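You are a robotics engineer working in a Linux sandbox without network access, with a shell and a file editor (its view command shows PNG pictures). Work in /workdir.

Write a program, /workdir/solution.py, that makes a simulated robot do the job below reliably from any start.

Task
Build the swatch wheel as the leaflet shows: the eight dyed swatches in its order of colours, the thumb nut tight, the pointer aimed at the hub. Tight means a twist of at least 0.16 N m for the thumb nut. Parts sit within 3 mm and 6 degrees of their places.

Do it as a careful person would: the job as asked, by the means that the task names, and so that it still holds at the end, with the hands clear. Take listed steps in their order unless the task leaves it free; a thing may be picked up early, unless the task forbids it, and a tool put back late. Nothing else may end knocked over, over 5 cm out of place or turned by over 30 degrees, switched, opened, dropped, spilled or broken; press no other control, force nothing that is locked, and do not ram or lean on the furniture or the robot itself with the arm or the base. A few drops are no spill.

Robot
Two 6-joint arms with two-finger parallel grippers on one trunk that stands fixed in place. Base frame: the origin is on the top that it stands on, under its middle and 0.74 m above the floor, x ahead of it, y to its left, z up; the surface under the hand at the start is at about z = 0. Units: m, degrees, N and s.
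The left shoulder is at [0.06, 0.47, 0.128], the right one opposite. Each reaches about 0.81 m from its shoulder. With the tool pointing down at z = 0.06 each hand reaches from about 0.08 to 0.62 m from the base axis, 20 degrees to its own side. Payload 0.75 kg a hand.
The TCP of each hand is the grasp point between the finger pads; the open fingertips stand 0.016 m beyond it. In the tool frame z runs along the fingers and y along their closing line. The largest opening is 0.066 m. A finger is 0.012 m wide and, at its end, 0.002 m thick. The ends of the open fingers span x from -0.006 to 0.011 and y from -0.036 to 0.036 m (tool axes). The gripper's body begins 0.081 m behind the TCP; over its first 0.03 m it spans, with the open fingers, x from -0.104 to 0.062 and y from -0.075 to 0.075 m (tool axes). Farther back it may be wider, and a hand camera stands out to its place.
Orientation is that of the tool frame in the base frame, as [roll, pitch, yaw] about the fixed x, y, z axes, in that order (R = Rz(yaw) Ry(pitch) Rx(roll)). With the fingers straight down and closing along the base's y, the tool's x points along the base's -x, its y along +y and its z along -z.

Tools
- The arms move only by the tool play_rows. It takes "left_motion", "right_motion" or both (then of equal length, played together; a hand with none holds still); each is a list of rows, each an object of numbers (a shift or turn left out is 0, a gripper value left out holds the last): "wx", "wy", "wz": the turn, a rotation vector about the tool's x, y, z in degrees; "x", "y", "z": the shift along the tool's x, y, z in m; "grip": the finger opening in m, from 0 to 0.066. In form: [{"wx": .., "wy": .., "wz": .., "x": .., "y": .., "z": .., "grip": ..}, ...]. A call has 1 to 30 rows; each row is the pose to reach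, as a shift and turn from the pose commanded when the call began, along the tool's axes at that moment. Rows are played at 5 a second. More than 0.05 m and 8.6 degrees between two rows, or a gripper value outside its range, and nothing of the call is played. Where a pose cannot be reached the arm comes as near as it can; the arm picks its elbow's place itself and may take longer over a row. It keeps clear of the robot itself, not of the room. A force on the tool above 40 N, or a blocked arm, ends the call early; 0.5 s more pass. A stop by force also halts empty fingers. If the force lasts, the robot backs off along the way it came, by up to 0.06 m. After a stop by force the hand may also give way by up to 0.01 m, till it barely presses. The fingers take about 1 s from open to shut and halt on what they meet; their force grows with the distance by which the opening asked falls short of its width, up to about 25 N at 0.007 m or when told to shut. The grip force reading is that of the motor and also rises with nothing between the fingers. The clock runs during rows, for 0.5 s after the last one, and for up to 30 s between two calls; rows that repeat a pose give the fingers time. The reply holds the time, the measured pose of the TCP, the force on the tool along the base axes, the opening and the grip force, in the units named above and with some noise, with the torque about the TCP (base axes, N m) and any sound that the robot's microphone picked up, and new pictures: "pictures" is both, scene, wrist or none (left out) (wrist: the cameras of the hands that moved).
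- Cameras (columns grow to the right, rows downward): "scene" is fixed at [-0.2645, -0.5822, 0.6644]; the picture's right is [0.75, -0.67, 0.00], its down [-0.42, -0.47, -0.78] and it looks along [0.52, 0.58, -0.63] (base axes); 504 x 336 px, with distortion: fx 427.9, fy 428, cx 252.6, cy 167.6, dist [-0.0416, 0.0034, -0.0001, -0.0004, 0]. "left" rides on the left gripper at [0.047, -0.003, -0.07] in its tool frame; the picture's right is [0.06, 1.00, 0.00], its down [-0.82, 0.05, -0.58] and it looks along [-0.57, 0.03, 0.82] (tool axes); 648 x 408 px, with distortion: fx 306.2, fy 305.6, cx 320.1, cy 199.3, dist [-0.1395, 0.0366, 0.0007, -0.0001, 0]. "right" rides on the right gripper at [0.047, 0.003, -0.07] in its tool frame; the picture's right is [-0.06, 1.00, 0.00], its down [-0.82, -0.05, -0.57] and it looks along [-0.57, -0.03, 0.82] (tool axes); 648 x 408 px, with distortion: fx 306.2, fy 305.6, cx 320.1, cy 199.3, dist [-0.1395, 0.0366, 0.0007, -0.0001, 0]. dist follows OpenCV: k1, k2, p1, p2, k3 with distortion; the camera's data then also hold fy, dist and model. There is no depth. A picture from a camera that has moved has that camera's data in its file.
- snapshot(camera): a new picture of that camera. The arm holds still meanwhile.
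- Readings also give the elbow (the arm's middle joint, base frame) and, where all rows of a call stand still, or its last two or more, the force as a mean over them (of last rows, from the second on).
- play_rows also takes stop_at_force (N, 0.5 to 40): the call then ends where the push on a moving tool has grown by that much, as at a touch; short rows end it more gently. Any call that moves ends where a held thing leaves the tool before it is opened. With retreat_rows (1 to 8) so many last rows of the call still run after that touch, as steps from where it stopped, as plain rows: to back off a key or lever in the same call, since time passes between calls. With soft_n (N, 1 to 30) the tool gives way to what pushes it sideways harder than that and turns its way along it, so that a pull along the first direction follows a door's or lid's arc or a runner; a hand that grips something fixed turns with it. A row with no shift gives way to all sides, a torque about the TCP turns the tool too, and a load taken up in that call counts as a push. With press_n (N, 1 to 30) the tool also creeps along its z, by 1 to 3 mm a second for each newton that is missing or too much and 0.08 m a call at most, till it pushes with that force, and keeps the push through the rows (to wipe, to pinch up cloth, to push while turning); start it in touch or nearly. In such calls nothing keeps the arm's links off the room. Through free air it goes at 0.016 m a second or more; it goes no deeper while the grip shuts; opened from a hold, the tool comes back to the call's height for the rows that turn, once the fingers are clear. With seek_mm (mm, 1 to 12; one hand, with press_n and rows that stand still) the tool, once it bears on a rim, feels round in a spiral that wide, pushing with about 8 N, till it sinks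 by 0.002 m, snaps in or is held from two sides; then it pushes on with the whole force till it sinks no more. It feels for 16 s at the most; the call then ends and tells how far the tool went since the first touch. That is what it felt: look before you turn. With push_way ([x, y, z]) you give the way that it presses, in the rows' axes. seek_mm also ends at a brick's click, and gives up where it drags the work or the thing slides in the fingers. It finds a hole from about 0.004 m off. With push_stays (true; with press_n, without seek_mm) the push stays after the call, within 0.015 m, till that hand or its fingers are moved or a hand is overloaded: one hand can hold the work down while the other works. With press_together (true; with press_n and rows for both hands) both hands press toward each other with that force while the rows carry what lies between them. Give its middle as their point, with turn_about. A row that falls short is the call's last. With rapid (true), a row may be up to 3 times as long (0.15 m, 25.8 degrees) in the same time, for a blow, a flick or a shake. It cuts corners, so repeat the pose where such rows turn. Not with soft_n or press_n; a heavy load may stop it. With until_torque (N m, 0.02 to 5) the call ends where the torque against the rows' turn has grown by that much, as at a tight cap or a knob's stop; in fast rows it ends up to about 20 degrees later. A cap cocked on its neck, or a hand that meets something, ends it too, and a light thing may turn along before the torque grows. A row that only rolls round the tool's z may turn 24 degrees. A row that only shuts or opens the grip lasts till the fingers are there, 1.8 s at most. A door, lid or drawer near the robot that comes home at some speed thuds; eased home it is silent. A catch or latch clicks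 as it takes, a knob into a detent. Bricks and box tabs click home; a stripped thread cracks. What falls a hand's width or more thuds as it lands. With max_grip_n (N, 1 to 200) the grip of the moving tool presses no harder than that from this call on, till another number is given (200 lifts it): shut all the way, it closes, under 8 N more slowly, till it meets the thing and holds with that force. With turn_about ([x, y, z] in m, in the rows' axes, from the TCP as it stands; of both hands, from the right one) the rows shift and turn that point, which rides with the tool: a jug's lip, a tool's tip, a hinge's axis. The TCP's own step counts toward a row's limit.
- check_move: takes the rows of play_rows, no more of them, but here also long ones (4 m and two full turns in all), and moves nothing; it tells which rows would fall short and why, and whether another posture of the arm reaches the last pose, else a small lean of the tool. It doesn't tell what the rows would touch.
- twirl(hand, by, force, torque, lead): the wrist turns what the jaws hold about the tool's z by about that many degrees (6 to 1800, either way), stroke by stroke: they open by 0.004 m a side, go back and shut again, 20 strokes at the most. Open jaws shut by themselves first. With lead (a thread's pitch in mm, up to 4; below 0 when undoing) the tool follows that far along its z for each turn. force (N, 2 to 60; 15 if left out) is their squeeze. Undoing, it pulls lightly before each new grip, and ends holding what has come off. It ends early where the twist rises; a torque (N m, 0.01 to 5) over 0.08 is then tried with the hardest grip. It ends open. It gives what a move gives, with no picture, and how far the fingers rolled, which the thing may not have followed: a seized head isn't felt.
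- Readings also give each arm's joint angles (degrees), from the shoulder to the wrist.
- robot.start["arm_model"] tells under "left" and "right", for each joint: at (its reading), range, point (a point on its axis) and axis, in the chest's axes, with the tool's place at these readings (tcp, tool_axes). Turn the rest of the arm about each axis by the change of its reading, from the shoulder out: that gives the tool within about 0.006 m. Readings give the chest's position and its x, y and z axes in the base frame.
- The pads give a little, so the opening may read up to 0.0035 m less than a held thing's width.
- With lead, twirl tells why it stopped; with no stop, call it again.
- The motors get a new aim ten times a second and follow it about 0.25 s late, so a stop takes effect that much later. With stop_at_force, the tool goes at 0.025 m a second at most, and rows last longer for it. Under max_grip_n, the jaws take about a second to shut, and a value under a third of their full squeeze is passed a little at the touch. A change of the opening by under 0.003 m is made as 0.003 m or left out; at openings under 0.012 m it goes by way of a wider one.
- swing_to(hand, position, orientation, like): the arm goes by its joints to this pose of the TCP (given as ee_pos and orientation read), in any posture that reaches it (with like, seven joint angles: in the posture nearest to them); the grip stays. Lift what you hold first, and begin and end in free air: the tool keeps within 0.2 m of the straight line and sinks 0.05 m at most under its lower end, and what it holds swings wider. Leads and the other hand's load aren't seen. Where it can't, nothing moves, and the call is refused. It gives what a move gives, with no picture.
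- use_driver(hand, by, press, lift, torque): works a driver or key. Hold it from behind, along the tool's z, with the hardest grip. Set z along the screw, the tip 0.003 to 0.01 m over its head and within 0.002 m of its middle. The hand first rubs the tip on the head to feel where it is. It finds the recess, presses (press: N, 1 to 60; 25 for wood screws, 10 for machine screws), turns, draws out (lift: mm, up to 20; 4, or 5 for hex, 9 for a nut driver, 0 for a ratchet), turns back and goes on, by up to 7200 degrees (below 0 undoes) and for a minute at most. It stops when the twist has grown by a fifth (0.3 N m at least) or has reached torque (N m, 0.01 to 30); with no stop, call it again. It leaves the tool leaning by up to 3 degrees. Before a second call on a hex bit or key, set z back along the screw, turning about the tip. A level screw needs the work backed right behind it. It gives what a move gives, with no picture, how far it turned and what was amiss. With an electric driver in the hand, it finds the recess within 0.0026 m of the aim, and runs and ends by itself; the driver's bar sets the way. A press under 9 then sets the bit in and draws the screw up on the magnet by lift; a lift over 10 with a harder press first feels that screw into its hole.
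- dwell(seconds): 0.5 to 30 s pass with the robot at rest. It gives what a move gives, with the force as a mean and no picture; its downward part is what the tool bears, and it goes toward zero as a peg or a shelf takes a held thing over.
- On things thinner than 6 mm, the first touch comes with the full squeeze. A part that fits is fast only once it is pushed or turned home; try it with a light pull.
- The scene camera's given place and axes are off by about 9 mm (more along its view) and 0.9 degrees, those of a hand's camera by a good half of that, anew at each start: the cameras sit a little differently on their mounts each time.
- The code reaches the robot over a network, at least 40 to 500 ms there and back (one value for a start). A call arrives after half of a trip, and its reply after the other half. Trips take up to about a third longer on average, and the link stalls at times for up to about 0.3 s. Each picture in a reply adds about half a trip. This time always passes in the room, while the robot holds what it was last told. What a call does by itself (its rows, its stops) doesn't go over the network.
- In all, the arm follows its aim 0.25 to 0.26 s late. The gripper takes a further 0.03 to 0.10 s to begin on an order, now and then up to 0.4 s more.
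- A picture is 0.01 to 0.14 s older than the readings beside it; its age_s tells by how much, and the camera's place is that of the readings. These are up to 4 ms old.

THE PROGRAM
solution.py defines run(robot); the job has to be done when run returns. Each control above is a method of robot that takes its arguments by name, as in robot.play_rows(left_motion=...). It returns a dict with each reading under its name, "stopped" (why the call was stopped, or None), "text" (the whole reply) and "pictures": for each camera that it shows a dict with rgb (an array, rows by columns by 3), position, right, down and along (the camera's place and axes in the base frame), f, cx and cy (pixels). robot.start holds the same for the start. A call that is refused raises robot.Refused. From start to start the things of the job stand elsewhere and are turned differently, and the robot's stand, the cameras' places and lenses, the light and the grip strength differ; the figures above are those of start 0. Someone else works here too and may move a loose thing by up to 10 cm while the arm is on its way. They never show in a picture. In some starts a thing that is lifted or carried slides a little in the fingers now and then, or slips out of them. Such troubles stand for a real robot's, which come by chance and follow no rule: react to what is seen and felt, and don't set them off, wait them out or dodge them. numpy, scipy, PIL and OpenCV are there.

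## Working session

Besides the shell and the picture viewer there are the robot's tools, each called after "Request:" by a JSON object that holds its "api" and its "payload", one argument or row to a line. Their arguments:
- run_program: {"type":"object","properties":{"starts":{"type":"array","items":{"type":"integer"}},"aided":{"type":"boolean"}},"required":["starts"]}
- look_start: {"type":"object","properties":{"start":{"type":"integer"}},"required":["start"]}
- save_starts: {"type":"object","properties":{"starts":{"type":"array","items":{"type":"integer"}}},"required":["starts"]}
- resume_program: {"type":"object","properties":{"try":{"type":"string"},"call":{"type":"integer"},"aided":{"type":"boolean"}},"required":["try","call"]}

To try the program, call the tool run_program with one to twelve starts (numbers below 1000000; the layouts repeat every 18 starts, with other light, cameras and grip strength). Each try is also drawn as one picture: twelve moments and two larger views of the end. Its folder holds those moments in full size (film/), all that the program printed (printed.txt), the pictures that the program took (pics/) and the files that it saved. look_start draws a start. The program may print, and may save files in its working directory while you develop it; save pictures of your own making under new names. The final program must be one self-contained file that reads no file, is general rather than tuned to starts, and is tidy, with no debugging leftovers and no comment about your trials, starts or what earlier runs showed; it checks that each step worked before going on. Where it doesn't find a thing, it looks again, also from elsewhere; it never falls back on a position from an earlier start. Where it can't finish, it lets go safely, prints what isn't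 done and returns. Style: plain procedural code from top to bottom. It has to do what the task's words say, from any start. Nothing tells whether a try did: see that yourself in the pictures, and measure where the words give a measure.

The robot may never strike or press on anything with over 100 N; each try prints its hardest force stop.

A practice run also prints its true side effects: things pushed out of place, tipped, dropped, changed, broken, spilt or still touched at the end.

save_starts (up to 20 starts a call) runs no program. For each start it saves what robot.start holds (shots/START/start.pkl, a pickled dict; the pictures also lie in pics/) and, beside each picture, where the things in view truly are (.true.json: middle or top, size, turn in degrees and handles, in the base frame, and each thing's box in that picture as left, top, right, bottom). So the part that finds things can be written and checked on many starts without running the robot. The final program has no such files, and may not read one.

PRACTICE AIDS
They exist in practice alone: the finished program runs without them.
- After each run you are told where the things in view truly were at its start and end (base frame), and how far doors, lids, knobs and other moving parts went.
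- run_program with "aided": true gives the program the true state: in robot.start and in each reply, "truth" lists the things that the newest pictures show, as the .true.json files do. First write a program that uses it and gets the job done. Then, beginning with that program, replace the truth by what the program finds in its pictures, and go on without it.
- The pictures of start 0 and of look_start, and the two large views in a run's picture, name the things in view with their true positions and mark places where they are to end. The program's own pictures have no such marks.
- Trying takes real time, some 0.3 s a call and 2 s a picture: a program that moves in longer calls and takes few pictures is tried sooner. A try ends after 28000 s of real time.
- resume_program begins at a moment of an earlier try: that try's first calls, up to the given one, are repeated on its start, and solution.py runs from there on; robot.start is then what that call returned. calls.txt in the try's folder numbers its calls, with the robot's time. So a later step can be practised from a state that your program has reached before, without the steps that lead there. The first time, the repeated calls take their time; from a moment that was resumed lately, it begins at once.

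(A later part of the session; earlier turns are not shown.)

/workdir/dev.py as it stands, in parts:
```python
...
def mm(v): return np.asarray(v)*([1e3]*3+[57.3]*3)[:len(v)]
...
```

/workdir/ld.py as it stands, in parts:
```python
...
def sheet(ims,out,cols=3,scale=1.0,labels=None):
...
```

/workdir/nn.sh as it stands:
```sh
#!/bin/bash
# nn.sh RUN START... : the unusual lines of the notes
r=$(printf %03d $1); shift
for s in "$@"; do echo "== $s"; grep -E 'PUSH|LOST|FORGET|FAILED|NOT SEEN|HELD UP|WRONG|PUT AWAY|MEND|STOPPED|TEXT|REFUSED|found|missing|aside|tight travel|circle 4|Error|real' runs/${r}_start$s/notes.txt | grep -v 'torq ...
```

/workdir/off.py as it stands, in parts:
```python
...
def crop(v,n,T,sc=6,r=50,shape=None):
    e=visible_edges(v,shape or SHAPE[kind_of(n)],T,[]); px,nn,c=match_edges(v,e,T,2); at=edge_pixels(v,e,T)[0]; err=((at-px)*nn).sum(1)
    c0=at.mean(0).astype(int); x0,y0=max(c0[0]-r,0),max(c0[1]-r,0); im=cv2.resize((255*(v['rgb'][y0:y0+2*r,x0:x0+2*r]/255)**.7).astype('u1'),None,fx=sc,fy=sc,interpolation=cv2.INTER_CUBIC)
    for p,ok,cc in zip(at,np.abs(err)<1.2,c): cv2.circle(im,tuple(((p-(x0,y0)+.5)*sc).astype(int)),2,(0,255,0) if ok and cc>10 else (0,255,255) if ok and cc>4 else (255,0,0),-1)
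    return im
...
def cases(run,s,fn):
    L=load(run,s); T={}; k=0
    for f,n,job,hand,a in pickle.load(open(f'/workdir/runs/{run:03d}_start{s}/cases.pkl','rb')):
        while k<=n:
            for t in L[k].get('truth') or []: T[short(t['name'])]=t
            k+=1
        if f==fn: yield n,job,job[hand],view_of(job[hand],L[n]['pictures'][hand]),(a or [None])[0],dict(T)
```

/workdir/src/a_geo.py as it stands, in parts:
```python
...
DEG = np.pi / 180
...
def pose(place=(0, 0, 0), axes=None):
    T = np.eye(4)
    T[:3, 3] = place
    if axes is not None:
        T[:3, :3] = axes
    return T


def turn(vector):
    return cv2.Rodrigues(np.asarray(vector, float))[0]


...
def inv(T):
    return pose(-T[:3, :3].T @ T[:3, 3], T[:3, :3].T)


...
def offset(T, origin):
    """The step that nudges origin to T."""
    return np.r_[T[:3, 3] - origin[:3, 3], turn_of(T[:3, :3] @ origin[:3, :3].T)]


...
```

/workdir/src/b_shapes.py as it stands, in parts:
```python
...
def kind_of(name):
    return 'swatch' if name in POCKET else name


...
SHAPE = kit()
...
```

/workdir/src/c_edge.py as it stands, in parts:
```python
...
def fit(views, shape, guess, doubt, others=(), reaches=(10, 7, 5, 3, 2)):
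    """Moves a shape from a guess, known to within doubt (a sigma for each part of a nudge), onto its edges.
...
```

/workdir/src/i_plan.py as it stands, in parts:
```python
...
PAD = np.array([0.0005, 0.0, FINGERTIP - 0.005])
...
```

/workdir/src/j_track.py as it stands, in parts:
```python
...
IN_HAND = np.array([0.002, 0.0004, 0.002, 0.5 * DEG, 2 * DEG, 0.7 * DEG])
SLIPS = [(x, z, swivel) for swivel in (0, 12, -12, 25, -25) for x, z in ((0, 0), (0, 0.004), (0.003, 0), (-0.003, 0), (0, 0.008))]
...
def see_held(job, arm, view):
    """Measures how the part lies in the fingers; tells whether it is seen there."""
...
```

Request:
{"api": "run_program", "payload": {
  "starts": [106,111,114,115,118,123],
  "aided": false
}}

```text
start 106: the program ran to its end; ended at 1092 s after 512 calls; force stops 0; side effects: none; picture: runs/027_start106/film.png
truly, at the start (base frame, m): wheel stand middle [0.335, 0.038, 0.057], turned -90.0 degrees; bearing collar middle [0.128, 0.218, 0.01], turned 36.0 degrees; ribbed wheel middle [0.345, 0.36, 0.021], turned -90.0 degrees; red swatch middle [0.355, -0.22, 0.018], turned 0.0 degrees; orange swatch middle [0.203, -0.086, 0.015], turned -11.0 degrees; yellow swatch middle [0.485, -0.267, 0.018], turned -44.0 degrees; green swatch middle [0.226, -0.333, 0.018], turned -6.0 degrees; teal swatch middle [0.369, -0.128, 0.018], turned 106.0 degrees; blue swatch middle [0.45, -0.125, 0.018], turned -5.0 degrees; purple swatch middle [0.26, -0.22, 0.018], turned 165.0 degrees; pink swatch middle [0.38, -0.31, 0.018], turned 14.0 degrees; hub cover middle [0.46, 0.21, 0.018], turned -90.0 degrees; hub spacer middle [0.446, 0.0, 0.014], turned -74.0 degrees; pointer post middle [0.41, -0.397, 0.022], turned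 -22.0 degrees; thumb nut middle [0.502, -0.049, 0.018], turned 131.0 degrees; swatch board middle [0.365, 0.06, 0.005], turned -90.0 degrees
truly, at the end (base frame, m): wheel stand middle [0.335, 0.038, 0.057], turned -90.0 degrees; ribbed wheel middle [0.335, 0.07, 0.057], turned -180.0 degrees; red swatch middle [0.336, 0.007, 0.06], turned -90.0 degrees; orange swatch middle [0.291, 0.025, 0.06], turned -134.0 degrees; yellow swatch middle [0.272, 0.069, 0.06], turned -180.0 degrees; green swatch middle [0.29, 0.113, 0.06], turned 135.0 degrees; teal swatch middle [0.334, 0.132, 0.06], turned 90.0 degrees; blue swatch middle [0.379, 0.115, 0.06], turned 45.0 degrees; purple swatch middle [0.398, 0.07, 0.06], turned 0.0 degrees; pink swatch middle [0.38, 0.025, 0.06], turned -45.0 degrees; hub cover middle [0.335, 0.07, 0.079], turned -34.0 degrees; hub spacer middle [0.335, 0.07, 0.093], turned -112.0 degrees; pointer post middle [0.335, -0.033, 0.051], turned -90.0 degrees; thumb nut middle [0.335, 0.07, 0.107], turned 45.0 degrees
The swatch wheel is built.

start 111: the program ran to its end; ended at 995 s after 513 calls; force stops 0; side effects: none; picture: runs/027_start111/film.png
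truly, at the start (base frame, m): wheel stand middle [0.335, 0.038, 0.057], turned -90.0 degrees; bearing collar middle [0.205, 0.107, 0.016], turned 77.0 degrees; ribbed wheel middle [0.333, 0.411, 0.021], turned 115.0 degrees; red swatch middle [0.355, -0.22, 0.018], turned 0.0 degrees; orange swatch middle [0.217, -0.094, 0.018], turned 16.0 degrees; yellow swatch middle [0.514, -0.234, 0.018], turned -75.0 degrees; green swatch middle [0.26, -0.315, 0.018], turned 10.0 degrees; teal swatch middle [0.355, -0.125, 0.018], turned 175.0 degrees; blue swatch middle [0.479, -0.086, 0.018], turned -52.0 degrees; purple swatch middle [0.224, -0.21, 0.018], turned 82.0 degrees; pink swatch middle [0.365, -0.334, 0.018], turned 146.0 degrees; hub cover middle [0.46, 0.21, 0.018], turned -90.0 degrees; hub spacer middle [0.44, 0.105, 0.014], turned 36.0 degrees; pointer post middle [0.511, -0.407, 0.007], turned -169.0 degrees; thumb nut middle [0.465, 0.036, 0.018], turned -114.0 degrees; swatch board middle [0.365, 0.06, 0.005], turned -90.0 degrees
truly, at the end (base frame, m): wheel stand middle [0.335, 0.038, 0.057], turned -90.0 degrees; ribbed wheel middle [0.336, 0.07, 0.057], turned 0.0 degrees; red swatch middle [0.335, 0.007, 0.06], turned -90.0 degrees; orange swatch middle [0.29, 0.026, 0.06], turned -135.0 degrees; yellow swatch middle [0.272, 0.071, 0.06], turned -179.0 degrees; green swatch middle [0.291, 0.115, 0.06], turned 135.0 degrees; teal swatch middle [0.336, 0.133, 0.06], turned 90.0 degrees; blue swatch middle [0.381, 0.114, 0.06], turned 45.0 degrees; purple swatch middle [0.398, 0.07, 0.06], turned -1.0 degrees; pink swatch middle [0.38, 0.026, 0.06], turned -45.0 degrees; hub cover middle [0.335, 0.071, 0.079], turned -48.0 degrees; hub spacer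 middle [0.335, 0.071, 0.093], turned -43.0 degrees; pointer post middle [0.335, -0.033, 0.051], turned -90.0 degrees; thumb nut middle [0.335, 0.07, 0.107], turned -11.0 degrees
The swatch wheel is built.

start 114: the program ran to its end; ended at 965 s after 497 calls; force stops 0; side effects: none; picture: runs/027_start114/film.png
truly, at the start (base frame, m): wheel stand middle [0.276, 0.091, 0.057], turned 88.0 degrees; bearing collar middle [0.138, 0.08, 0.01], turned -100.0 degrees; ribbed wheel middle [0.291, 0.377, 0.021], turned 129.0 degrees; red swatch middle [0.291, -0.32, 0.018], turned -7.0 degrees; orange swatch middle [0.176, -0.167, 0.018], turned 123.0 degrees; yellow swatch middle [0.434, -0.297, 0.018], turned 66.0 degrees; green swatch middle [0.197, -0.404, 0.018], turned 95.0 degrees; teal swatch middle [0.305, -0.175, 0.018], turned 175.0 degrees; blue swatch middle [0.415, -0.163, 0.018], turned -127.0 degrees; purple swatch middle [0.176, -0.273, 0.018], turned 14.0 degrees; pink swatch middle [0.316, -0.416, 0.018], turned 120.0 degrees; hub cover middle [0.41, 0.16, 0.018], turned -90.0 degrees; hub spacer middle [0.406, -0.092, 0.014], turned -126.0 degrees; pointer post middle [0.371, -0.449, 0.007], turned -27.0 degrees; thumb nut middle [0.41, -0.009, 0.018], turned 51.0 degrees
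truly, at the end (base frame, m): wheel stand middle [0.275, 0.092, 0.057], turned 87.0 degrees; ribbed wheel middle [0.274, 0.06, 0.057], turned 177.0 degrees; red swatch middle [0.277, 0.123, 0.06], turned 87.0 degrees; orange swatch middle [0.322, 0.103, 0.06], turned 42.0 degrees; yellow swatch middle [0.338, 0.057, 0.06], turned -3.0 degrees; green swatch middle [0.316, 0.014, 0.06], turned -48.0 degrees; teal swatch middle [0.271, -0.002, 0.06], turned -93.0 degrees; blue swatch middle [0.226, 0.018, 0.06], turned -138.0 degrees; purple swatch middle [0.211, 0.064, 0.06], turned 177.0 degrees; pink swatch middle [0.231, 0.107, 0.06], turned 133.0 degrees; hub cover middle [0.274, 0.06, 0.079], turned -32.0 degrees; hub spacer middle [0.274, 0.06, 0.093], turned 177.0 degrees; pointer post middle [0.279, 0.164, 0.051], turned 87.0 degrees; thumb nut middle [0.274, 0.06, 0.107], turned 140.0 degrees
The swatch wheel is built.

start 115: the program ran to its end; ended at 956 s after 506 calls; force stops 0; side effects: none; picture: runs/027_start115/film.png
truly, at the start (base frame, m): wheel stand middle [0.328, 0.047, 0.057], turned -91.0 degrees; bearing collar middle [0.231, 0.191, 0.019], turned -58.0 degrees; ribbed wheel middle [0.379, 0.446, 0.021], turned -131.0 degrees; red swatch middle [0.344, -0.211, 0.018], turned -1.0 degrees; orange swatch middle [0.25, -0.115, 0.018], turned -171.0 degrees; yellow swatch middle [0.437, -0.238, 0.018], turned -105.0 degrees; green swatch middle [0.265, -0.31, 0.018], turned 25.0 degrees; teal swatch middle [0.345, -0.116, 0.018], turned 174.0 degrees; blue swatch middle [0.44, -0.118, 0.018], turned -6.0 degrees; purple swatch middle [0.248, -0.21, 0.018], turned 164.0 degrees; pink swatch middle [0.37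, -0.37, 0.016], turned 58.0 degrees; hub cover middle [0.456, 0.217, 0.018], turned -91.0 degrees; hub spacer middle [0.501, -0.049, 0.014], turned -131.0 degrees; pointer post middle [0.537, -0.304, 0.007], turned 81.0 degrees; thumb nut middle [0.429, 0.002, 0.018], turned 175.0 degrees; swatch board middle [0.358, 0.068, 0.005], turned -91.0 degrees
truly, at the end (base frame, m): wheel stand middle [0.328, 0.047, 0.057], turned -91.0 degrees; ribbed wheel middle [0.328, 0.079, 0.057], turned 135.0 degrees; red swatch middle [0.328, 0.016, 0.06], turned -91.0 degrees; orange swatch middle [0.283, 0.034, 0.06], turned -135.0 degrees; yellow swatch middle [0.265, 0.078, 0.06], turned 180.0 degrees; green swatch middle [0.284, 0.123, 0.06], turned 135.0 degrees; teal swatch middle [0.329, 0.142, 0.06], turned 90.0 degrees; blue swatch middle [0.373, 0.123, 0.06], turned 45.0 degrees; purple swatch middle [0.392, 0.078, 0.06], turned 0.0 degrees; pink swatch middle [0.372, 0.034, 0.06], turned -45.0 degrees; hub cover middle [0.328, 0.079, 0.079], turned -51.0 degrees; hub spacer middle [0.328, 0.078, 0.093], turned -71.0 degrees; pointer post middle [0.327, -0.024, 0.051], turned -91.0 degrees; thumb nut middle [0.328, 0.079, 0.107], turned -103.0 degrees
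The swatch wheel is built.

start 118: the program ran to its end; ended at 961 s after 505 calls; force stops 0; side effects: none; picture: runs/027_start118/film.png
truly, at the start (base frame, m): wheel stand middle [0.285, -0.012, 0.057], turned -90.0 degrees; bearing collar middle [0.152, -0.037, 0.015], turned 136.0 degrees; ribbed wheel middle [0.272, 0.361, 0.021], turned -66.0 degrees; red swatch middle [0.318, -0.28, 0.018], turned 171.0 degrees; orange swatch middle [0.184, -0.183, 0.018], turned -22.0 degrees; yellow swatch middle [0.4, -0.27, 0.018], turned -15.0 degrees; green swatch middle [0.226, -0.317, 0.018], turned 38.0 degrees; teal swatch middle [0.305, -0.175, 0.018], turned 175.0 degrees; blue swatch middle [0.4, -0.175, 0.018], turned -5.0 degrees; purple swatch middle [0.125, -0.315, 0.009], turned 81.0 degrees; pink swatch middle [0.327, -0.399, 0.018], turned 74.0 degrees; hub cover middle [0.41, 0.16, 0.018], turned -90.0 degrees; hub spacer middle [0.41, 0.084, 0.014], turned -35.0 degrees; pointer post middle [0.501, -0.387, 0.007], turned -55.0 degrees; thumb nut middle [0.451, -0.08, 0.018], turned 157.0 degrees
truly, at the end (base frame, m): wheel stand middle [0.286, -0.011, 0.057], turned -90.0 degrees; ribbed wheel middle [0.286, 0.021, 0.057], turned -180.0 degrees; red swatch middle [0.287, -0.042, 0.06], turned -90.0 degrees; orange swatch middle [0.242, -0.024, 0.06], turned -135.0 degrees; yellow swatch middle [0.224, 0.021, 0.06], turned 180.0 degrees; green swatch middle [0.242, 0.065, 0.06], turned 135.0 degrees; teal swatch middle [0.286, 0.084, 0.06], turned 90.0 degrees; blue swatch middle [0.33, 0.065, 0.06], turned 45.0 degrees; purple swatch middle [0.349, 0.021, 0.06], turned 0.0 degrees; pink swatch middle [0.331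, -0.023, 0.06], turned -45.0 degrees; hub cover middle [0.286, 0.021, 0.079], turned -64.0 degrees; hub spacer middle [0.286, 0.021, 0.093], turned 49.0 degrees; pointer post middle [0.286, -0.082, 0.051], turned -90.0 degrees; thumb nut middle [0.286, 0.021, 0.107], turned -78.0 degrees
The swatch wheel is built.

start 123: the program ran to its end; ended at 940 s after 504 calls; force stops 0; side effects: none; picture: runs/027_start123/film.png
truly, at the start (base frame, m): wheel stand middle [0.335, -0.012, 0.057], turned -90.0 degrees; bearing collar middle [0.252, 0.224, 0.019], turned -130.0 degrees; ribbed wheel middle [0.312, 0.399, 0.021], turned 90.0 degrees; red swatch middle [0.355, -0.27, 0.018], turned 0.0 degrees; orange swatch middle [0.199, -0.093, 0.015], turned -81.0 degrees; yellow swatch middle [0.45, -0.27, 0.018], turned -15.0 degrees; green swatch middle [0.225, -0.359, 0.018], turned 110.0 degrees; teal swatch middle [0.355, -0.175, 0.018], turned 175.0 degrees; blue swatch middle [0.45, -0.175, 0.018], turned -5.0 degrees; purple swatch middle [0.26, -0.27, 0.018], turned 165.0 degrees; pink swatch middle [0.355, -0.365, 0.018], turned 5.0 degrees; hub cover middle [0.46, 0.16, 0.018], turned -90.0 degrees; hub spacer middle [0.452, 0.058, 0.014], turned 117.0 degrees; pointer post middle [0.454, -0.468, 0.022], turned -118.0 degrees; thumb nut middle [0.442, -0.018, 0.018], turned 110.0 degrees; swatch board middle [0.365, 0.01, 0.005], turned -90.0 degrees
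truly, at the end (base frame, m): wheel stand middle [0.335, -0.011, 0.057], turned -90.0 degrees; ribbed wheel middle [0.335, 0.021, 0.057], turned 0.0 degrees; red swatch middle [0.334, -0.042, 0.06], turned -90.0 degrees; orange swatch middle [0.29, -0.023, 0.06], turned -136.0 degrees; yellow swatch middle [0.272, 0.021, 0.06], turned 179.0 degrees; green swatch middle [0.29, 0.066, 0.06], turned 135.0 degrees; teal swatch middle [0.334, 0.085, 0.06], turned 90.0 degrees; blue swatch middle [0.379, 0.065, 0.06], turned 45.0 degrees; purple swatch middle [0.398, 0.021, 0.06], turned 0.0 degrees; pink swatch middle [0.379, -0.024, 0.06], turned -45.0 degrees; hub cover middle [0.335, 0.021, 0.079], turned -50.0 degrees; hub spacer middle [0.335, 0.021, 0.093], turned 41.0 degrees; pointer post middle [0.335, -0.083, 0.051], turned -90.0 degrees; thumb nut middle [0.335, 0.021, 0.107], turned 177.0 degrees
The swatch wheel is built.
```

```bash
cd /workdir; ./nn.sh 27 106 111 114 115 118 123 | grep -v real; for s in 106 111 114 115 118 123; do grep twist runs/027_start$s/notes.txt | tail -5 | awk '{printf "%s ", $5}'; echo; done
```

```text
== 106
[189 430s]     circle 4.00 [ 1.19  1.25  2.73  0.54 -0.23  0.23]
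[347 731s] set aside nut [180. -60.   0.]
[379 801s]   TEXT play_rows stopped in row 7 (left hand): the held thing left the tool; the commanded pose is now the measured one stopped in row 7 (left hand): the held 
[379 801s]   LOST nut 0.00
[379 801s]   FORGET nut
[380 803s] FAILED TRY nut
[383 807s] found nut None [235.28 -25.81   9.02] 0.03
[471 1010s] set aside pointer [ 440. -320.    9.]
== 111
[73 193s] set aside spacer [400. 260.   9.]
[243 490s] FAILED TRY purple
[371 714s] set aside nut [460. 200.   9.]
[472 915s] set aside pointer [ 400. -320.    9.]
== 114
[106 243s] FAILED TRY green
[296 565s]   NOT SEEN IN HAND cover
[296 565s] FAILED TRY cover
[296 565s] PUT AWAY cover
[297 567s]   TEXT play_rows stopped in row 1 (left hand): the held thing left the tool; the commanded pose is now the measured one stopped in row 1 (left hand): the held 
[297 567s]   LOST cover 0.00
[297 567s]   FORGET cover
[301 573s] found cover None [411.9  155.25   8.97] 0.20
[337 639s] set aside nut [400. 160.   9.]
[449 873s] set aside pointer [400. -80.   9.]
== 115
[340 635s] set aside nut [160.   0.   0.]
[449 860s] set aside pointer [ 440. -280.   16.]
[467 888s] set aside pointer [ 400. -240.    9.]
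== 118
[52 150s]   tight travel 0.01
[61 166s]   tight travel 0.01
[208 424s] set aside purple [ 260. -360.    9.]
[245 489s]     circle 4.00 [ 1.97  1.    6.84  0.41 -0.24 -0.27]
[255 509s]     circle 4.00 [ 1.41  0.74  6.4   0.62 -0.18  0.07]
[462 873s] set aside pointer [ 400. -360.    9.]
== 123
[74 191s] set aside nut [300. 160.   9.]
[464 865s] set aside pointer [ 400. -360.    9.]
0.03 0.20 0.23 0.29 0.27 
0.02 0.02 0.18 0.26 0.31 
0.06 0.05 0.22 0.27 0.31 
0.02 0.03 0.03 0.31 0.35 
0.02 0.22 0.21 0.30 0.30 
0.21 0.25 0.18 -0.07 0.25 
```

```bash
cd /workdir; for d in runs/02[67]_*; do echo -n "${d:5} "; grep twist $d/notes.txt | tail -7 | awk '{printf "%4.0f:%5.2f ", $4,$5; i=$6; g=$7} END{print " idle",i,"gap",g}'; done; grep -B1 -A12 "twist" runs/027_start123/notes.txt | tail -28 | cut -c1-150
```

```text
026_start100  160: 0.02 -126: 0.14 -122: 0.23 -118: 0.13 -114: 0.01 -102: 0.31  -98: 0.30  idle 0.08 gap 30.00
026_start101  159: 0.03  159: 0.00  160: 0.03  159: 0.05 -122: 0.20 -118: 0.27 -114: 0.30  idle 0.07 gap 30.40
026_start102  160: 0.07  160: 0.05  160: 0.03 -126: 0.13 -123: 0.20 -119: 0.28 -115: 0.30  idle 0.06 gap 31.00
026_start103  160: 0.07  159: 0.01  160: 0.01 -119: 0.19 -115: 0.23 -111: 0.28 -107: 0.31  idle 0.06 gap 30.20
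026_start104  159: 0.07  160: 0.06  160: 0.07  159: 0.02 -122: 0.22 -118: 0.27 -114: 0.24  idle 0.07 gap 30.40
026_start105  160: 0.05  160: 0.07  159: 0.04  159: 0.03 -122: 0.21 -118: 0.10  -90: 0.41  idle 0.06 gap 30.30
027_start106  160: 0.03  159: 0.03  160: 0.03 -123: 0.20 -119: 0.23 -115: 0.29 -111: 0.27  idle 0.08 gap 30.20
027_start111  159: 0.01  159: 0.03  160: 0.02  159: 0.02 -124: 0.18 -120: 0.26 -117: 0.31  idle 0.06 gap 30.10
027_start114  160: 0.03  160: 0.06  160: 0.06  160: 0.05 -120: 0.22 -116: 0.27 -112: 0.31  idle 0.06 gap 30.90
027_start115  159: 0.09  160: 0.06  159: 0.02  160: 0.03  160: 0.03 -118: 0.31 -114: 0.35  idle 0.07 gap 30.00
027_start118  159: 0.02  160:-0.01  159: 0.02  -11: 0.22   -7: 0.21   -4: 0.30    0: 0.30  idle 0.09 gap 30.30
027_start123  159: 0.01 -122: 0.18 -118: 0.21 -115: 0.25 -111: 0.18 -106:-0.07  -99: 0.25  idle 0.08 gap 30.20
[431 802s]   base 0.8264392 419 [ 0.29 -0.02 -0.21  0.01  0.03 -0.03]
[432 803s]     trim 1 [-0.43 -0.68 -0.62  0.73  0.35 -0.05]
[436 818s]     twist 159.76 0.00 0.09 31.00
[439 823s]   base 0.8405012 421 [-0.15  0.45  0.07  0.02  0.03 -0.03]
[443 827s]     trim 4 [ 0.28 -0.18  0.23  0.25 -0.51 -0.01]
[447 842s]     twist 159.48 0.01 0.08 30.20
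[450 847s]   base 0.8272769 430 [-0.28  0.26  0.05 -0.06 -0.01 -0.03]
[452 850s]     trim 2 [-0.21 -0.7   0.63  0.51 -0.18  0.16]
[454 853s]   TEXT play_rows stopped in row 5 (left hand): the torque grew by the amount asked; the commanded pose is now the measured one stopped in r
[455 855s]     twist -122.31 0.18 0.08 31.00
[456 856s]     twist -118.37 0.21 0.08 31.00
[457 857s]     twist -114.68 0.25 0.08 31.00
[458 859s]     twist -110.56 0.18 0.08 31.00
[459 860s]     twist -105.73 -0.07 0.08 30.50
[460 861s]   TEXT play_rows stopped in row 3 (left hand): the torque grew by the amount asked; the commanded pose is now the measured one stopped in r
[461 862s]     twist -99.43 0.25 0.08 30.20
[464 865s]   base 0.89870137 560 [-0.29 -0.03  0.21  0.17 -0.1  -0.01]
[464 865s]   seated? nut 0.9489796 0.9285714 98 [ 0.33  0.14  0.14  0.14 -1.03 89.68] [ 0.24  0.02  0.03  0.   -0.04 89.31]
[464 865s]    truth nut None 
[464 865s] CHECKPOINT nut call 464
[464 865s] set aside pointer [ 400. -360.    9.]
[464 865s] pick pointer right [ -24.11   17.24  120.73   56.45   52.3  -125.31]
[469 878s]   loose pointer 0.9422229 108 [-0.06 -0.56 -0.43 -0.1  -0.34 -0.06]
[470 880s]     lower [-1.73 -0.44  0.29 -0.19  0.11  0.21] [1.3 0.2 2.3]
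[472 882s]     trim 2 [-1.44 -0.18  0.69 -0.01  0.02  0.01]
[473 884s]     lower [-0.99 -1.07 -1.38 -0.17  0.23 -0.07] [-1.  -0.4  1.3]
[474 885s]     trim 1 [ 0.04 -0.35  0.12  0.01 -0.35  0.15]
[477 888s]   held pointer 0.70625 0.95454544 44 [-0.6  -0.07  0.56 -0.38 -0.1   0.3 ] gap 13.00
```

```bash
cd /workdir; awk '/^\[(23[0-9]|24[0-9]|25[0-9]|26[0-9]) /' runs/027_start118/notes.txt | cut -c1-150 | grep -v truth; echo; grep -h -E "circle" runs/02[4567]_*/notes.txt | awk '{print $4}' | sort | uniq -c
```

```text
[230 457s]   loose purple 1.0 88 [-0.49 -0.34  0.16 -0.22  0.25  0.07]
[231 458s]     lower [ 0.73  0.09  0.88  0.02 -0.13 -0.04] [0.5 0.3 2.6]
[231 458s]     trim 0 [ 0.75  0.1   0.88  0.02 -0.13 -0.04]
[232 460s]     lower [ 0.66  0.23 -0.    0.1  -0.09 -0.03] [1.3 0.6 2.4]
[232 460s]     trim 0 [ 0.67  0.25  0.5   0.1  -0.09 -0.03]
[235 464s]   held purple 0.7478459 0.8839381 75 [0.69 0.17 0.31 0.15 0.34 0.16] gap 53.40
[235 464s] put purple 0.45 [ 65.27  26.43  81.53   2.16  70.2  -88.42]
[237 471s]   held purple 0.56 0.7412744 81 [ 1.19 -1.05 -2.38 -0.23 -1.18  0.27] gap 53.40
[237 471s]   base 0.88470894 284 [ 0.41  0.11 -0.03 -0.1   0.26  0.38]
[239 474s]     trim 2 [-0.91  0.5   2.12 -0.07  0.63  0.  ]
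[240 475s]     lower [0.35 0.37 1.46 0.13 0.12 0.08] [ 0.2 -0.3  1.8]
[241 476s]     trim 1 [ 0.37  0.35  0.37 -0.05  0.21  0.09]
[242 478s]     lower [ 1.57  0.7   6.83  0.5  -0.26  0.23] [ 1.5 -0.3 10.6]
[243 482s]     circle 2.00 [ 1.67  0.81  6.82  0.59 -0.31 -0.06]
[244 485s]     circle 3.00 [ 1.77  0.91  6.83  0.5  -0.28 -0.17]
[245 489s]     circle 4.00 [ 1.97  1.    6.84  0.41 -0.24 -0.27]
[246 490s] put purple 0.74 [ 65.78  26.4   82.03   1.12  69.7  -88.22]
[248 492s]   held purple 0.58615804 0.66854274 81 [-0.81 -0.22 -1.7  -0.36 -1.61  0.07] gap 53.40
[248 492s]   base 0.8694023 263 [ 0.09  0.16  0.31 -0.05 -0.05 -0.36]
[249 494s]     trim 1 [ 0.97 -0.23  2.31 -0.34  0.12  0.  ]
[250 495s]     lower [ 0.52  0.72  1.27  0.03 -0.03  0.2 ] [0.  0.2 2.4]
[251 496s]     trim 1 [ 0.11 -0.25  0.53 -0.47  0.1   0.18]
[252 498s]     lower [ 0.36  1.04  6.54  0.3  -0.15  0.05] [-0.8 -0.2 10.2]
[253 502s]     circle 2.00 [ 0.75  1.04  6.53  0.4  -0.2  -0.14]
[254 505s]     circle 3.00 [ 1.23  0.75  6.41  0.57 -0.28  0.07]
[255 509s]     circle 4.00 [ 1.41  0.74  6.4   0.62 -0.18  0.07]
[256 511s] put purple 2.08 [ 66.52  26.29  82.54  -0.66  69.04 -86.6 ]
[258 512s]   held purple 0.62 0.85836935 80 [-4.69  0.86  2.72  0.   -3.17  0.54] gap 53.40
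[258 512s]   base 0.85232204 271 [ 0.45  0.01 -0.33  0.04  0.02 -1.07]
[260 515s]     trim 2 [-0.55  0.04 -0.35  0.54  0.33 -0.19]
[261 516s]     lower [ 1.74 -0.34  0.6   0.32 -0.11 -0.23] [ 0.4 -0.4  2.2]
[265 520s]     trim 4 [ 0.44 -0.2   0.6   0.13  0.22  0.15]
[266 522s]     lower [ 0.89 -0.31  2.31  0.28 -0.18  0.24] [ 0.9 -0.7  4.2]
[269 524s]   base 0.8155111 368 [-0.72 -0.33  0.34 -0.16 -0.23 -0.29]
[269 524s]   seated? purple 0.9852941 0.8235294 68 [ 1.22 -0.84  1.73  1.14 -2.1  -1.52] [ 1.22 -0.84  1.73  1.14 -2.1  -1.52]
[269 524s] CHECKPOINT purple call 269
[269 524s] pick blue right [ 40.5   24.86  93.07   2.28  60.21 -42.56]

     62 2.00
     22 3.00
     15 4.00
```

```bash
cd /workdir; cat > t39.py <<'EOF'
exec(open('off.py').read())
def note(*a): pass
ims=[];lab=[]
run,s=int(sys.argv[1]),int(sys.argv[2]); ns=list(map(int,sys.argv[3:]))
for n,job,arm,v,name,T in cases(run,s,'see_held'):
    if n in ns:
        name,held=arm['holds']
        for k in range(2):
            ims.append(crop(v,name,v['tool']@arm['holds'][1],3,105)); lab.append(f'{n} '+('before','after')[k])
            if k==0: see_held(job,arm,v)
sheet(ims,'tmp/pv.png',3,1,lab)
EOF
python3 t39.py 27 118 235 237 258
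```

```text
(no output)
```

View /workdir/tmp/pv.png

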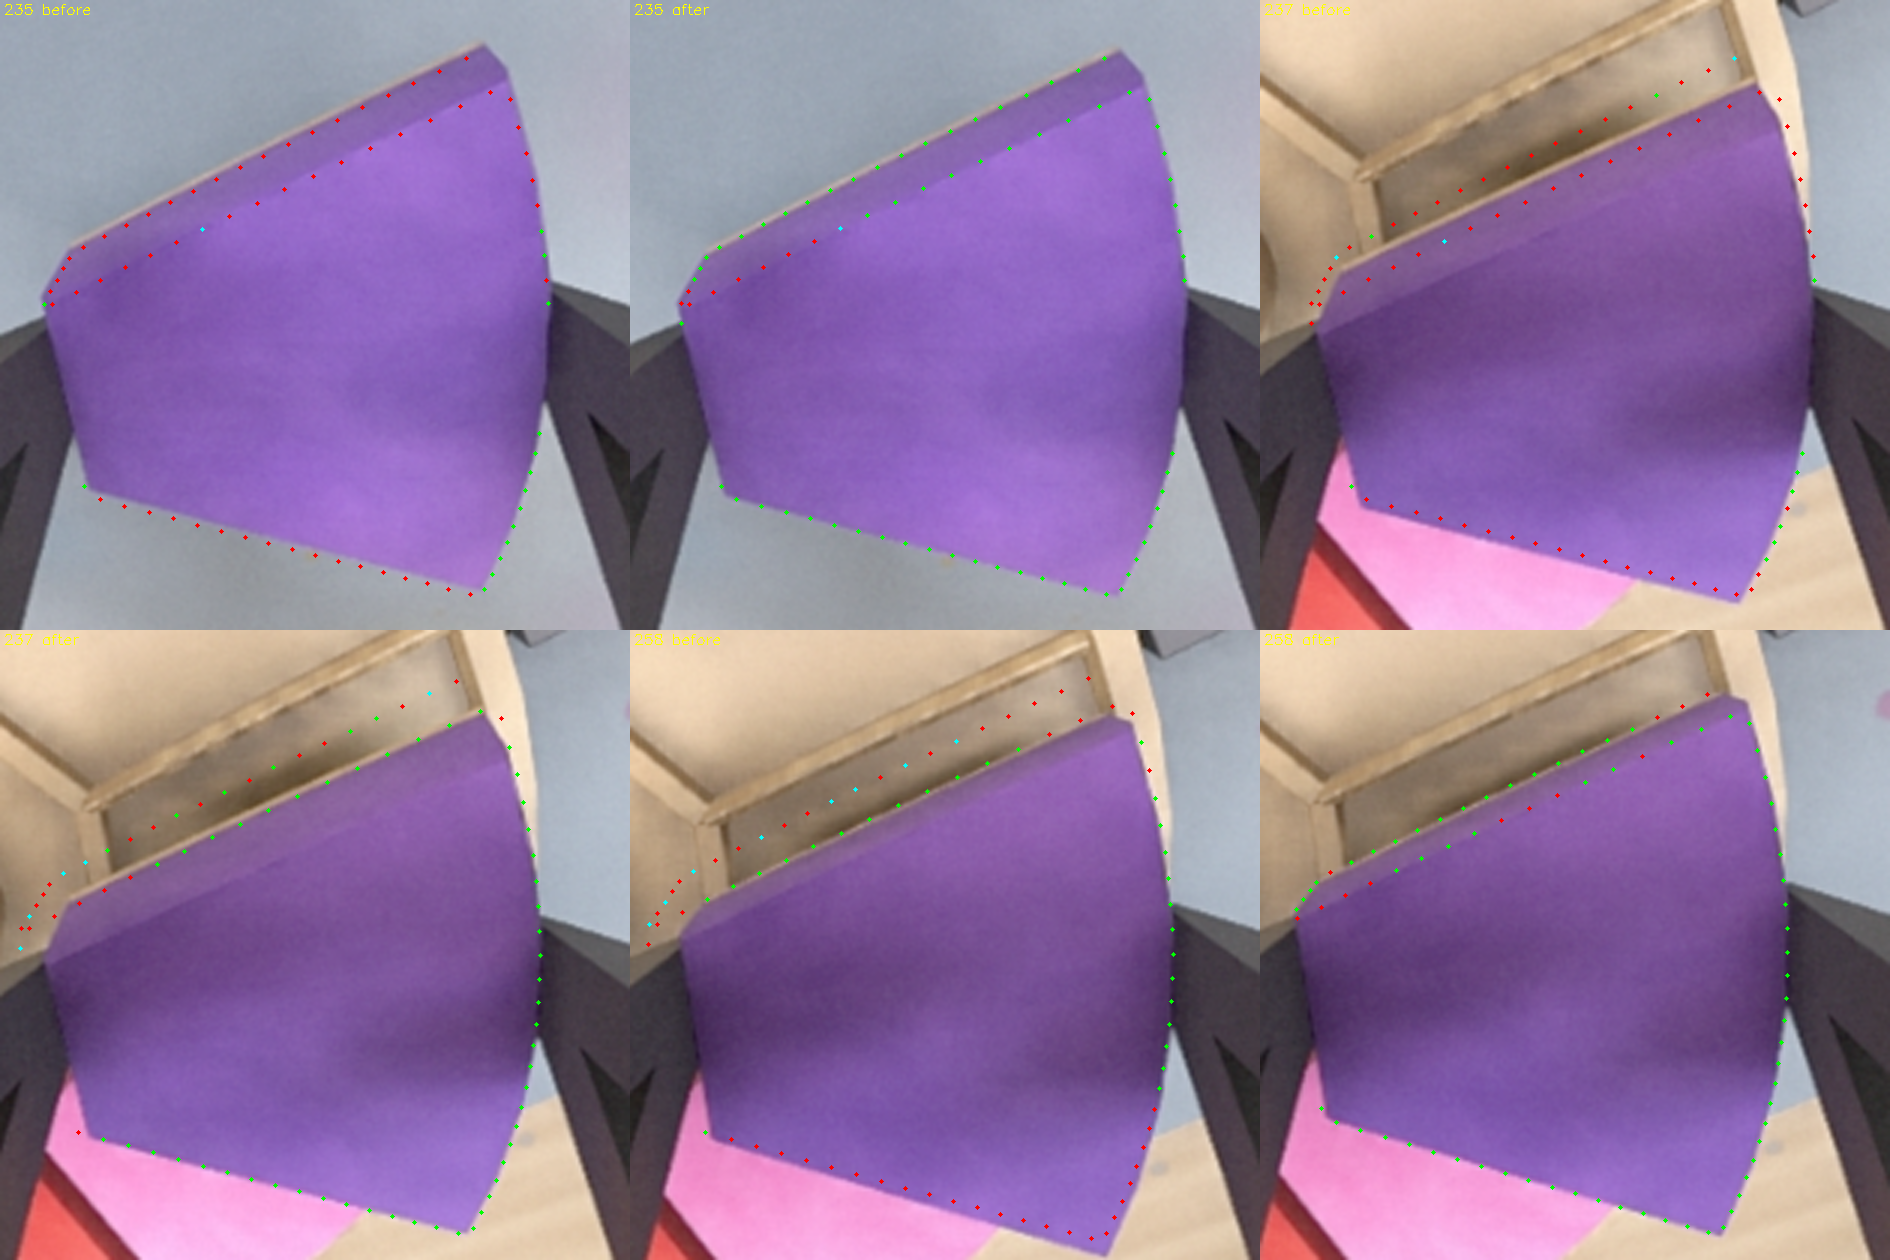

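```bash
cd /workdir; cat > t40.py <<'EOF'
exec(open('off.py').read())
def note(*a): pass
run,s=int(sys.argv[1]),int(sys.argv[2]); ns=list(map(int,sys.argv[3:]))
for n,job,arm,view,name,T in cases(run,s,'see_held'):
    if n in ns:
        name,held=arm['holds']; back=inv(view['tool'])
        near=dict(view,camera=back@view['camera'],blinds=[(sh,back@T,g) for sh,T,g in view['blinds']])
        f=fit([near],SHAPE[kind_of(name)],held,IN_HAND*(0.4,1,0.4,1,0.5,1),(),(6,4,3,2)); print(n,'tight',round(f['share'],2),f['count'],mm(offset(f['pose'],held)))
        for x,z,sw in SLIPS[:15]:
            g=pose(PAD+(x,0,z),turn((0,sw*DEG,0)))@pose(-PAD)@held
            f=fit([near],SHAPE[kind_of(name)],g,IN_HAND,(),(8,6,4,3,2)); print('  ',x,z,sw,round(f['share'],2),f['count'],mm(offset(f['pose'],held)))
EOF
python3 t40.py 27 118 237; grep -h "held " runs/02[14567]_*/notes.txt | grep -v TEXT | tr -d '[]' | awk '{ if ($8*$8+$10*$10>2.25 || $12*$12>9) print $1,$4,substr($6,1,4),$7,"|",$8,$9,$10,$11,$12,$13}' | head -70
```

```text
237 tight 0.53 81 [ 0.53 -0.71 -0.97 -0.38 -1.75  0.14]
   0 0 0 0.7 81 [ 0.81 -0.96 -1.98 -0.18 -1.73  0.17]
   0 0.004 0 0.45 76 [ 0.29 -0.05  1.46 -0.22 -1.53 -0.18]
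   0.003 0 0 0.74 81 [ 1.19 -1.05 -2.38 -0.23 -1.18  0.27]
   -0.003 0 0 0.74 78 [-2.13 -0.17  0.68  0.17  1.38  0.93]
   0 0.008 0 0.41 77 [-0.49  0.27  7.06 -0.01 -0.45  0.58]
   0 0 12 0.53 82 [-0.41 -0.19 -1.05 -0.14  9.    0.12]
   0 0.004 12 0.2 81 [ 2.29 -0.04  3.93  0.04 11.94 -0.37]
   0.003 0 12 0.29 80 [ 6.63  0.   -1.02  0.07 10.83 -0.36]
   -0.003 0 12 0.6 81 [-1.42 -0.03 -0.59 -0.11  8.34  0.27]
   0 0.008 12 0.3 82 [ 3.67 -0.03  8.5   0.02 10.48 -0.34]
   0 0 -12 0.58 74 [ -3.51   0.19   1.58   0.09 -11.98   0.73]
   0 0.004 -12 0.7 74 [ -3.88   0.21   3.1    0.07 -12.34   1.28]
   0.003 0 -12 0.48 75 [ -3.02   0.24   1.     0.13 -12.59  -0.22]
   -0.003 0 -12 0.56 73 [ -3.7    0.29   1.33   0.14 -12.48   0.37]
   0 0.008 -12 0.58 74 [ -4.38   0.08   4.56  -0.02 -12.64   1.34]
61 collar 0.78 86 | 0.15 -0.08 3.04 0.05 1.91 -0.01
154 orange 0.80 79 | -3.26 0.04 0.25 -0.04 1.89 -1.16
455 pointer 0.81 55 | -2.57 -0.16 0.43 -0.35 -0.82 0.56
479 pointer 0.83 55 | -1.64 0.06 0.51 0.1 0.19 -0.13
523 pointer 0.93 64 | 2.97 0.32 -5.64 0.09 1.27 0.03
545 pointer 0.93 60 | 3.63 -0.21 -1.95 0.1 -0.53 -0.25
565 pointer 0.83 55 | 1.6 -0.11 -3.84 -0.02 -0.96 -0.11
343 nut 0.79 77 | 1.24 -0.03 -3.28 0.06 0.38 0.02
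79 spacer 0.71 70 | -0.91 0.11 1.41 -0.03 3.04 0.
502 pointer 0.85 56 | -1.49 -0.08 0.35 -0.3 -0.14 0.27
146 yellow 0.71 78 | -2.81 -0.06 0.41 0.24 1.46 1.26
216 pink 0.74 80 | -3.05 -0.06 0.53 0.21 1.41 1.43
296 teal 0.72 78 | -3.5 -0.08 0.33 0.25 2.35 1.29
556 pointer 1.0 56 | -2.57 -0.07 4.82 -0.08 -1.03 0.14
575 pointer 0.93 89 | 2.76 0.27 4.19 -0.18 -0.62 0.66
119 yellow 0.83 80 | -2.71 -0. 0.24 -0.04 1.42 -0.63
191 pink 0.72 78 | -3.95 -0.08 0.66 0.17 2.07 1.1
500 pointer 0.87 54 | 2.73 0.34 -1.33 0.76 0.96 -1.09
502 pointer 0.87 54 | -1.4 -0.05 1.02 0.04 -1. -0.2
128 yellow 0.80 79 | -3.08 -0.01 0.19 0. 1.67 -0.97
205 pink 0.72 75 | -2.88 -0.06 0.44 -0.06 0.52 1.21
103 pink 0.76 78 | 0.36 -0.11 1.82 0.39 1.18 0.15
250 purple 1.0 54 | 1.66 0.05 -0.3 0.07 -0.79 -0.23
170 red 0.86 77 | -3.54 0.01 -0.12 0.03 1.89 -0.95
291 cover 0.78 135 | 0.45 0.08 2.96 -0.02 0.76 0.
173 orange 0.87 76 | -1.47 -0.49 0.83 0.36 6.29 0.15
188 red 0.77 80 | -2.59 -0.08 0.06 -0.15 1.31 -0.86
215 pink 0.69 81 | -1.83 -0.32 -1.09 -0.1 1.75 0.92
377 nut 0.75 80 | 0.14 0.04 1.58 0.12 0.73 0.
473 pointer 0.95 96 | 0.74 -0.07 2.15 0.04 1.88 0.07
83 wheel 0.73 304 | -0.14 0.08 7.12 -0.15 0.13 -0.79
107 green 0.73 78 | -4.59 0.01 0.92 0.2 2.71 1.31
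181 red 0.70 79 | -4.53 -0.05 0.75 -0.19 2.96 -1.23
326 cover 0.82 137 | -0.13 0.39 7.74 -0.95 -0.16 -0.03
135 yellow 0.79 85 | -2.27 -0.12 -0.38 -0.45 5.34 0.56
475 pointer 0.81 82 | -1.76 -0.22 1.3 -0.14 -0.73 0.59
130 yellow 0.77 78 | -3.86 -0.08 0.39 -0.02 1.97 -1.06
475 pointer 0.97 86 | 0.98 -0.02 3.6 -0.11 2.13 0.04
84 wheel 0.74 288 | -0.13 0. 7.09 -0.27 0.09 0.34
183 red 0.67 81 | -1.48 0.9 -2.1 0.27 -0.95 -0.79
205 pink 0.68 76 | -1.92 0.13 -0.42 -0.11 -0.43 0.48
207 pink 0.77 75 | -0.98 -0.1 -1.53 -0.33 7.04 0.73
356 nut 0.90 82 | -1.7 0.09 -0.31 0.03 -0.11 0.01
454 pointer 0.86 67 | 5.83 -0.13 -7.33 0.04 15.61 -0.4
489 pointer 0.51 85 | -6.18 -0.18 -2.93 0.08 -14.09 0.4
208 pink 0.73 78 | -3.62 0.02 0.49 0.11 1.58 1.09
331 cover 0.83 143 | 0.31 -0.06 2.15 -0.04 1.36 -0.02
356 nut 1.0 65 | -1.24 -0.02 -0.88 0. 0.47 0.
212 pink 0.90 78 | -1.07 0.05 -1.07 -0.14 0.44 0.1
215 pink 0.78 79 | -3.13 -0.05 0.42 0.08 1.83 1.1
466 pointer 0.98 99 | 5.08 0.27 1.42 -0.23 4.44 0.06
482 pointer 0.91 103 | 4.34 0.05 -1.14 -0.05 4.25 -0.03
103 green 0.63 75 | -3.69 0.41 -0.95 0.05 1.54 -0.77
125 yellow 0.77 77 | -2.43 -0.06 0.15 -0.13 1.63 -0.77
147 orange 0.76 77 | -2.48 -0.02 0.45 0.13 0.14 0.77
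178 red 0.72 78 | -3.31 0.46 -1.13 0.01 2.34 -0.89
224 purple 0.92 56 | 1.09 -0.21 -1.2 -0.06 -0.9 0.01
264 blue 0.68 78 | -1.54 0.29 -0.73 -0.01 0.89 -0.59
82 wheel 0.53 285 | -0.16 0.1 6.97 -0.19 -0.05 -0.28
100 green 0.73 80 | -0.62 -0.56 -1.4 -0.2 -0.09 0.57
150 orange 0.74 81 | -2.8 0.07 0.42 -0.12 1.59 -0.96
237 purple 0.74 81 | 1.19 -1.05 -2.38 -0.23 -1.18 0.27
248 purple 0.66 81 | -0.81 -0.22 -1.7 -0.36 -1.61 0.07
258 purple 0.85 80 | -4.69 0.86 2.72 0. -3.17 0.54
237 purple 0.87 80 | -2.21 0.07 -1.3 0.05 -0.21 -0.52
```

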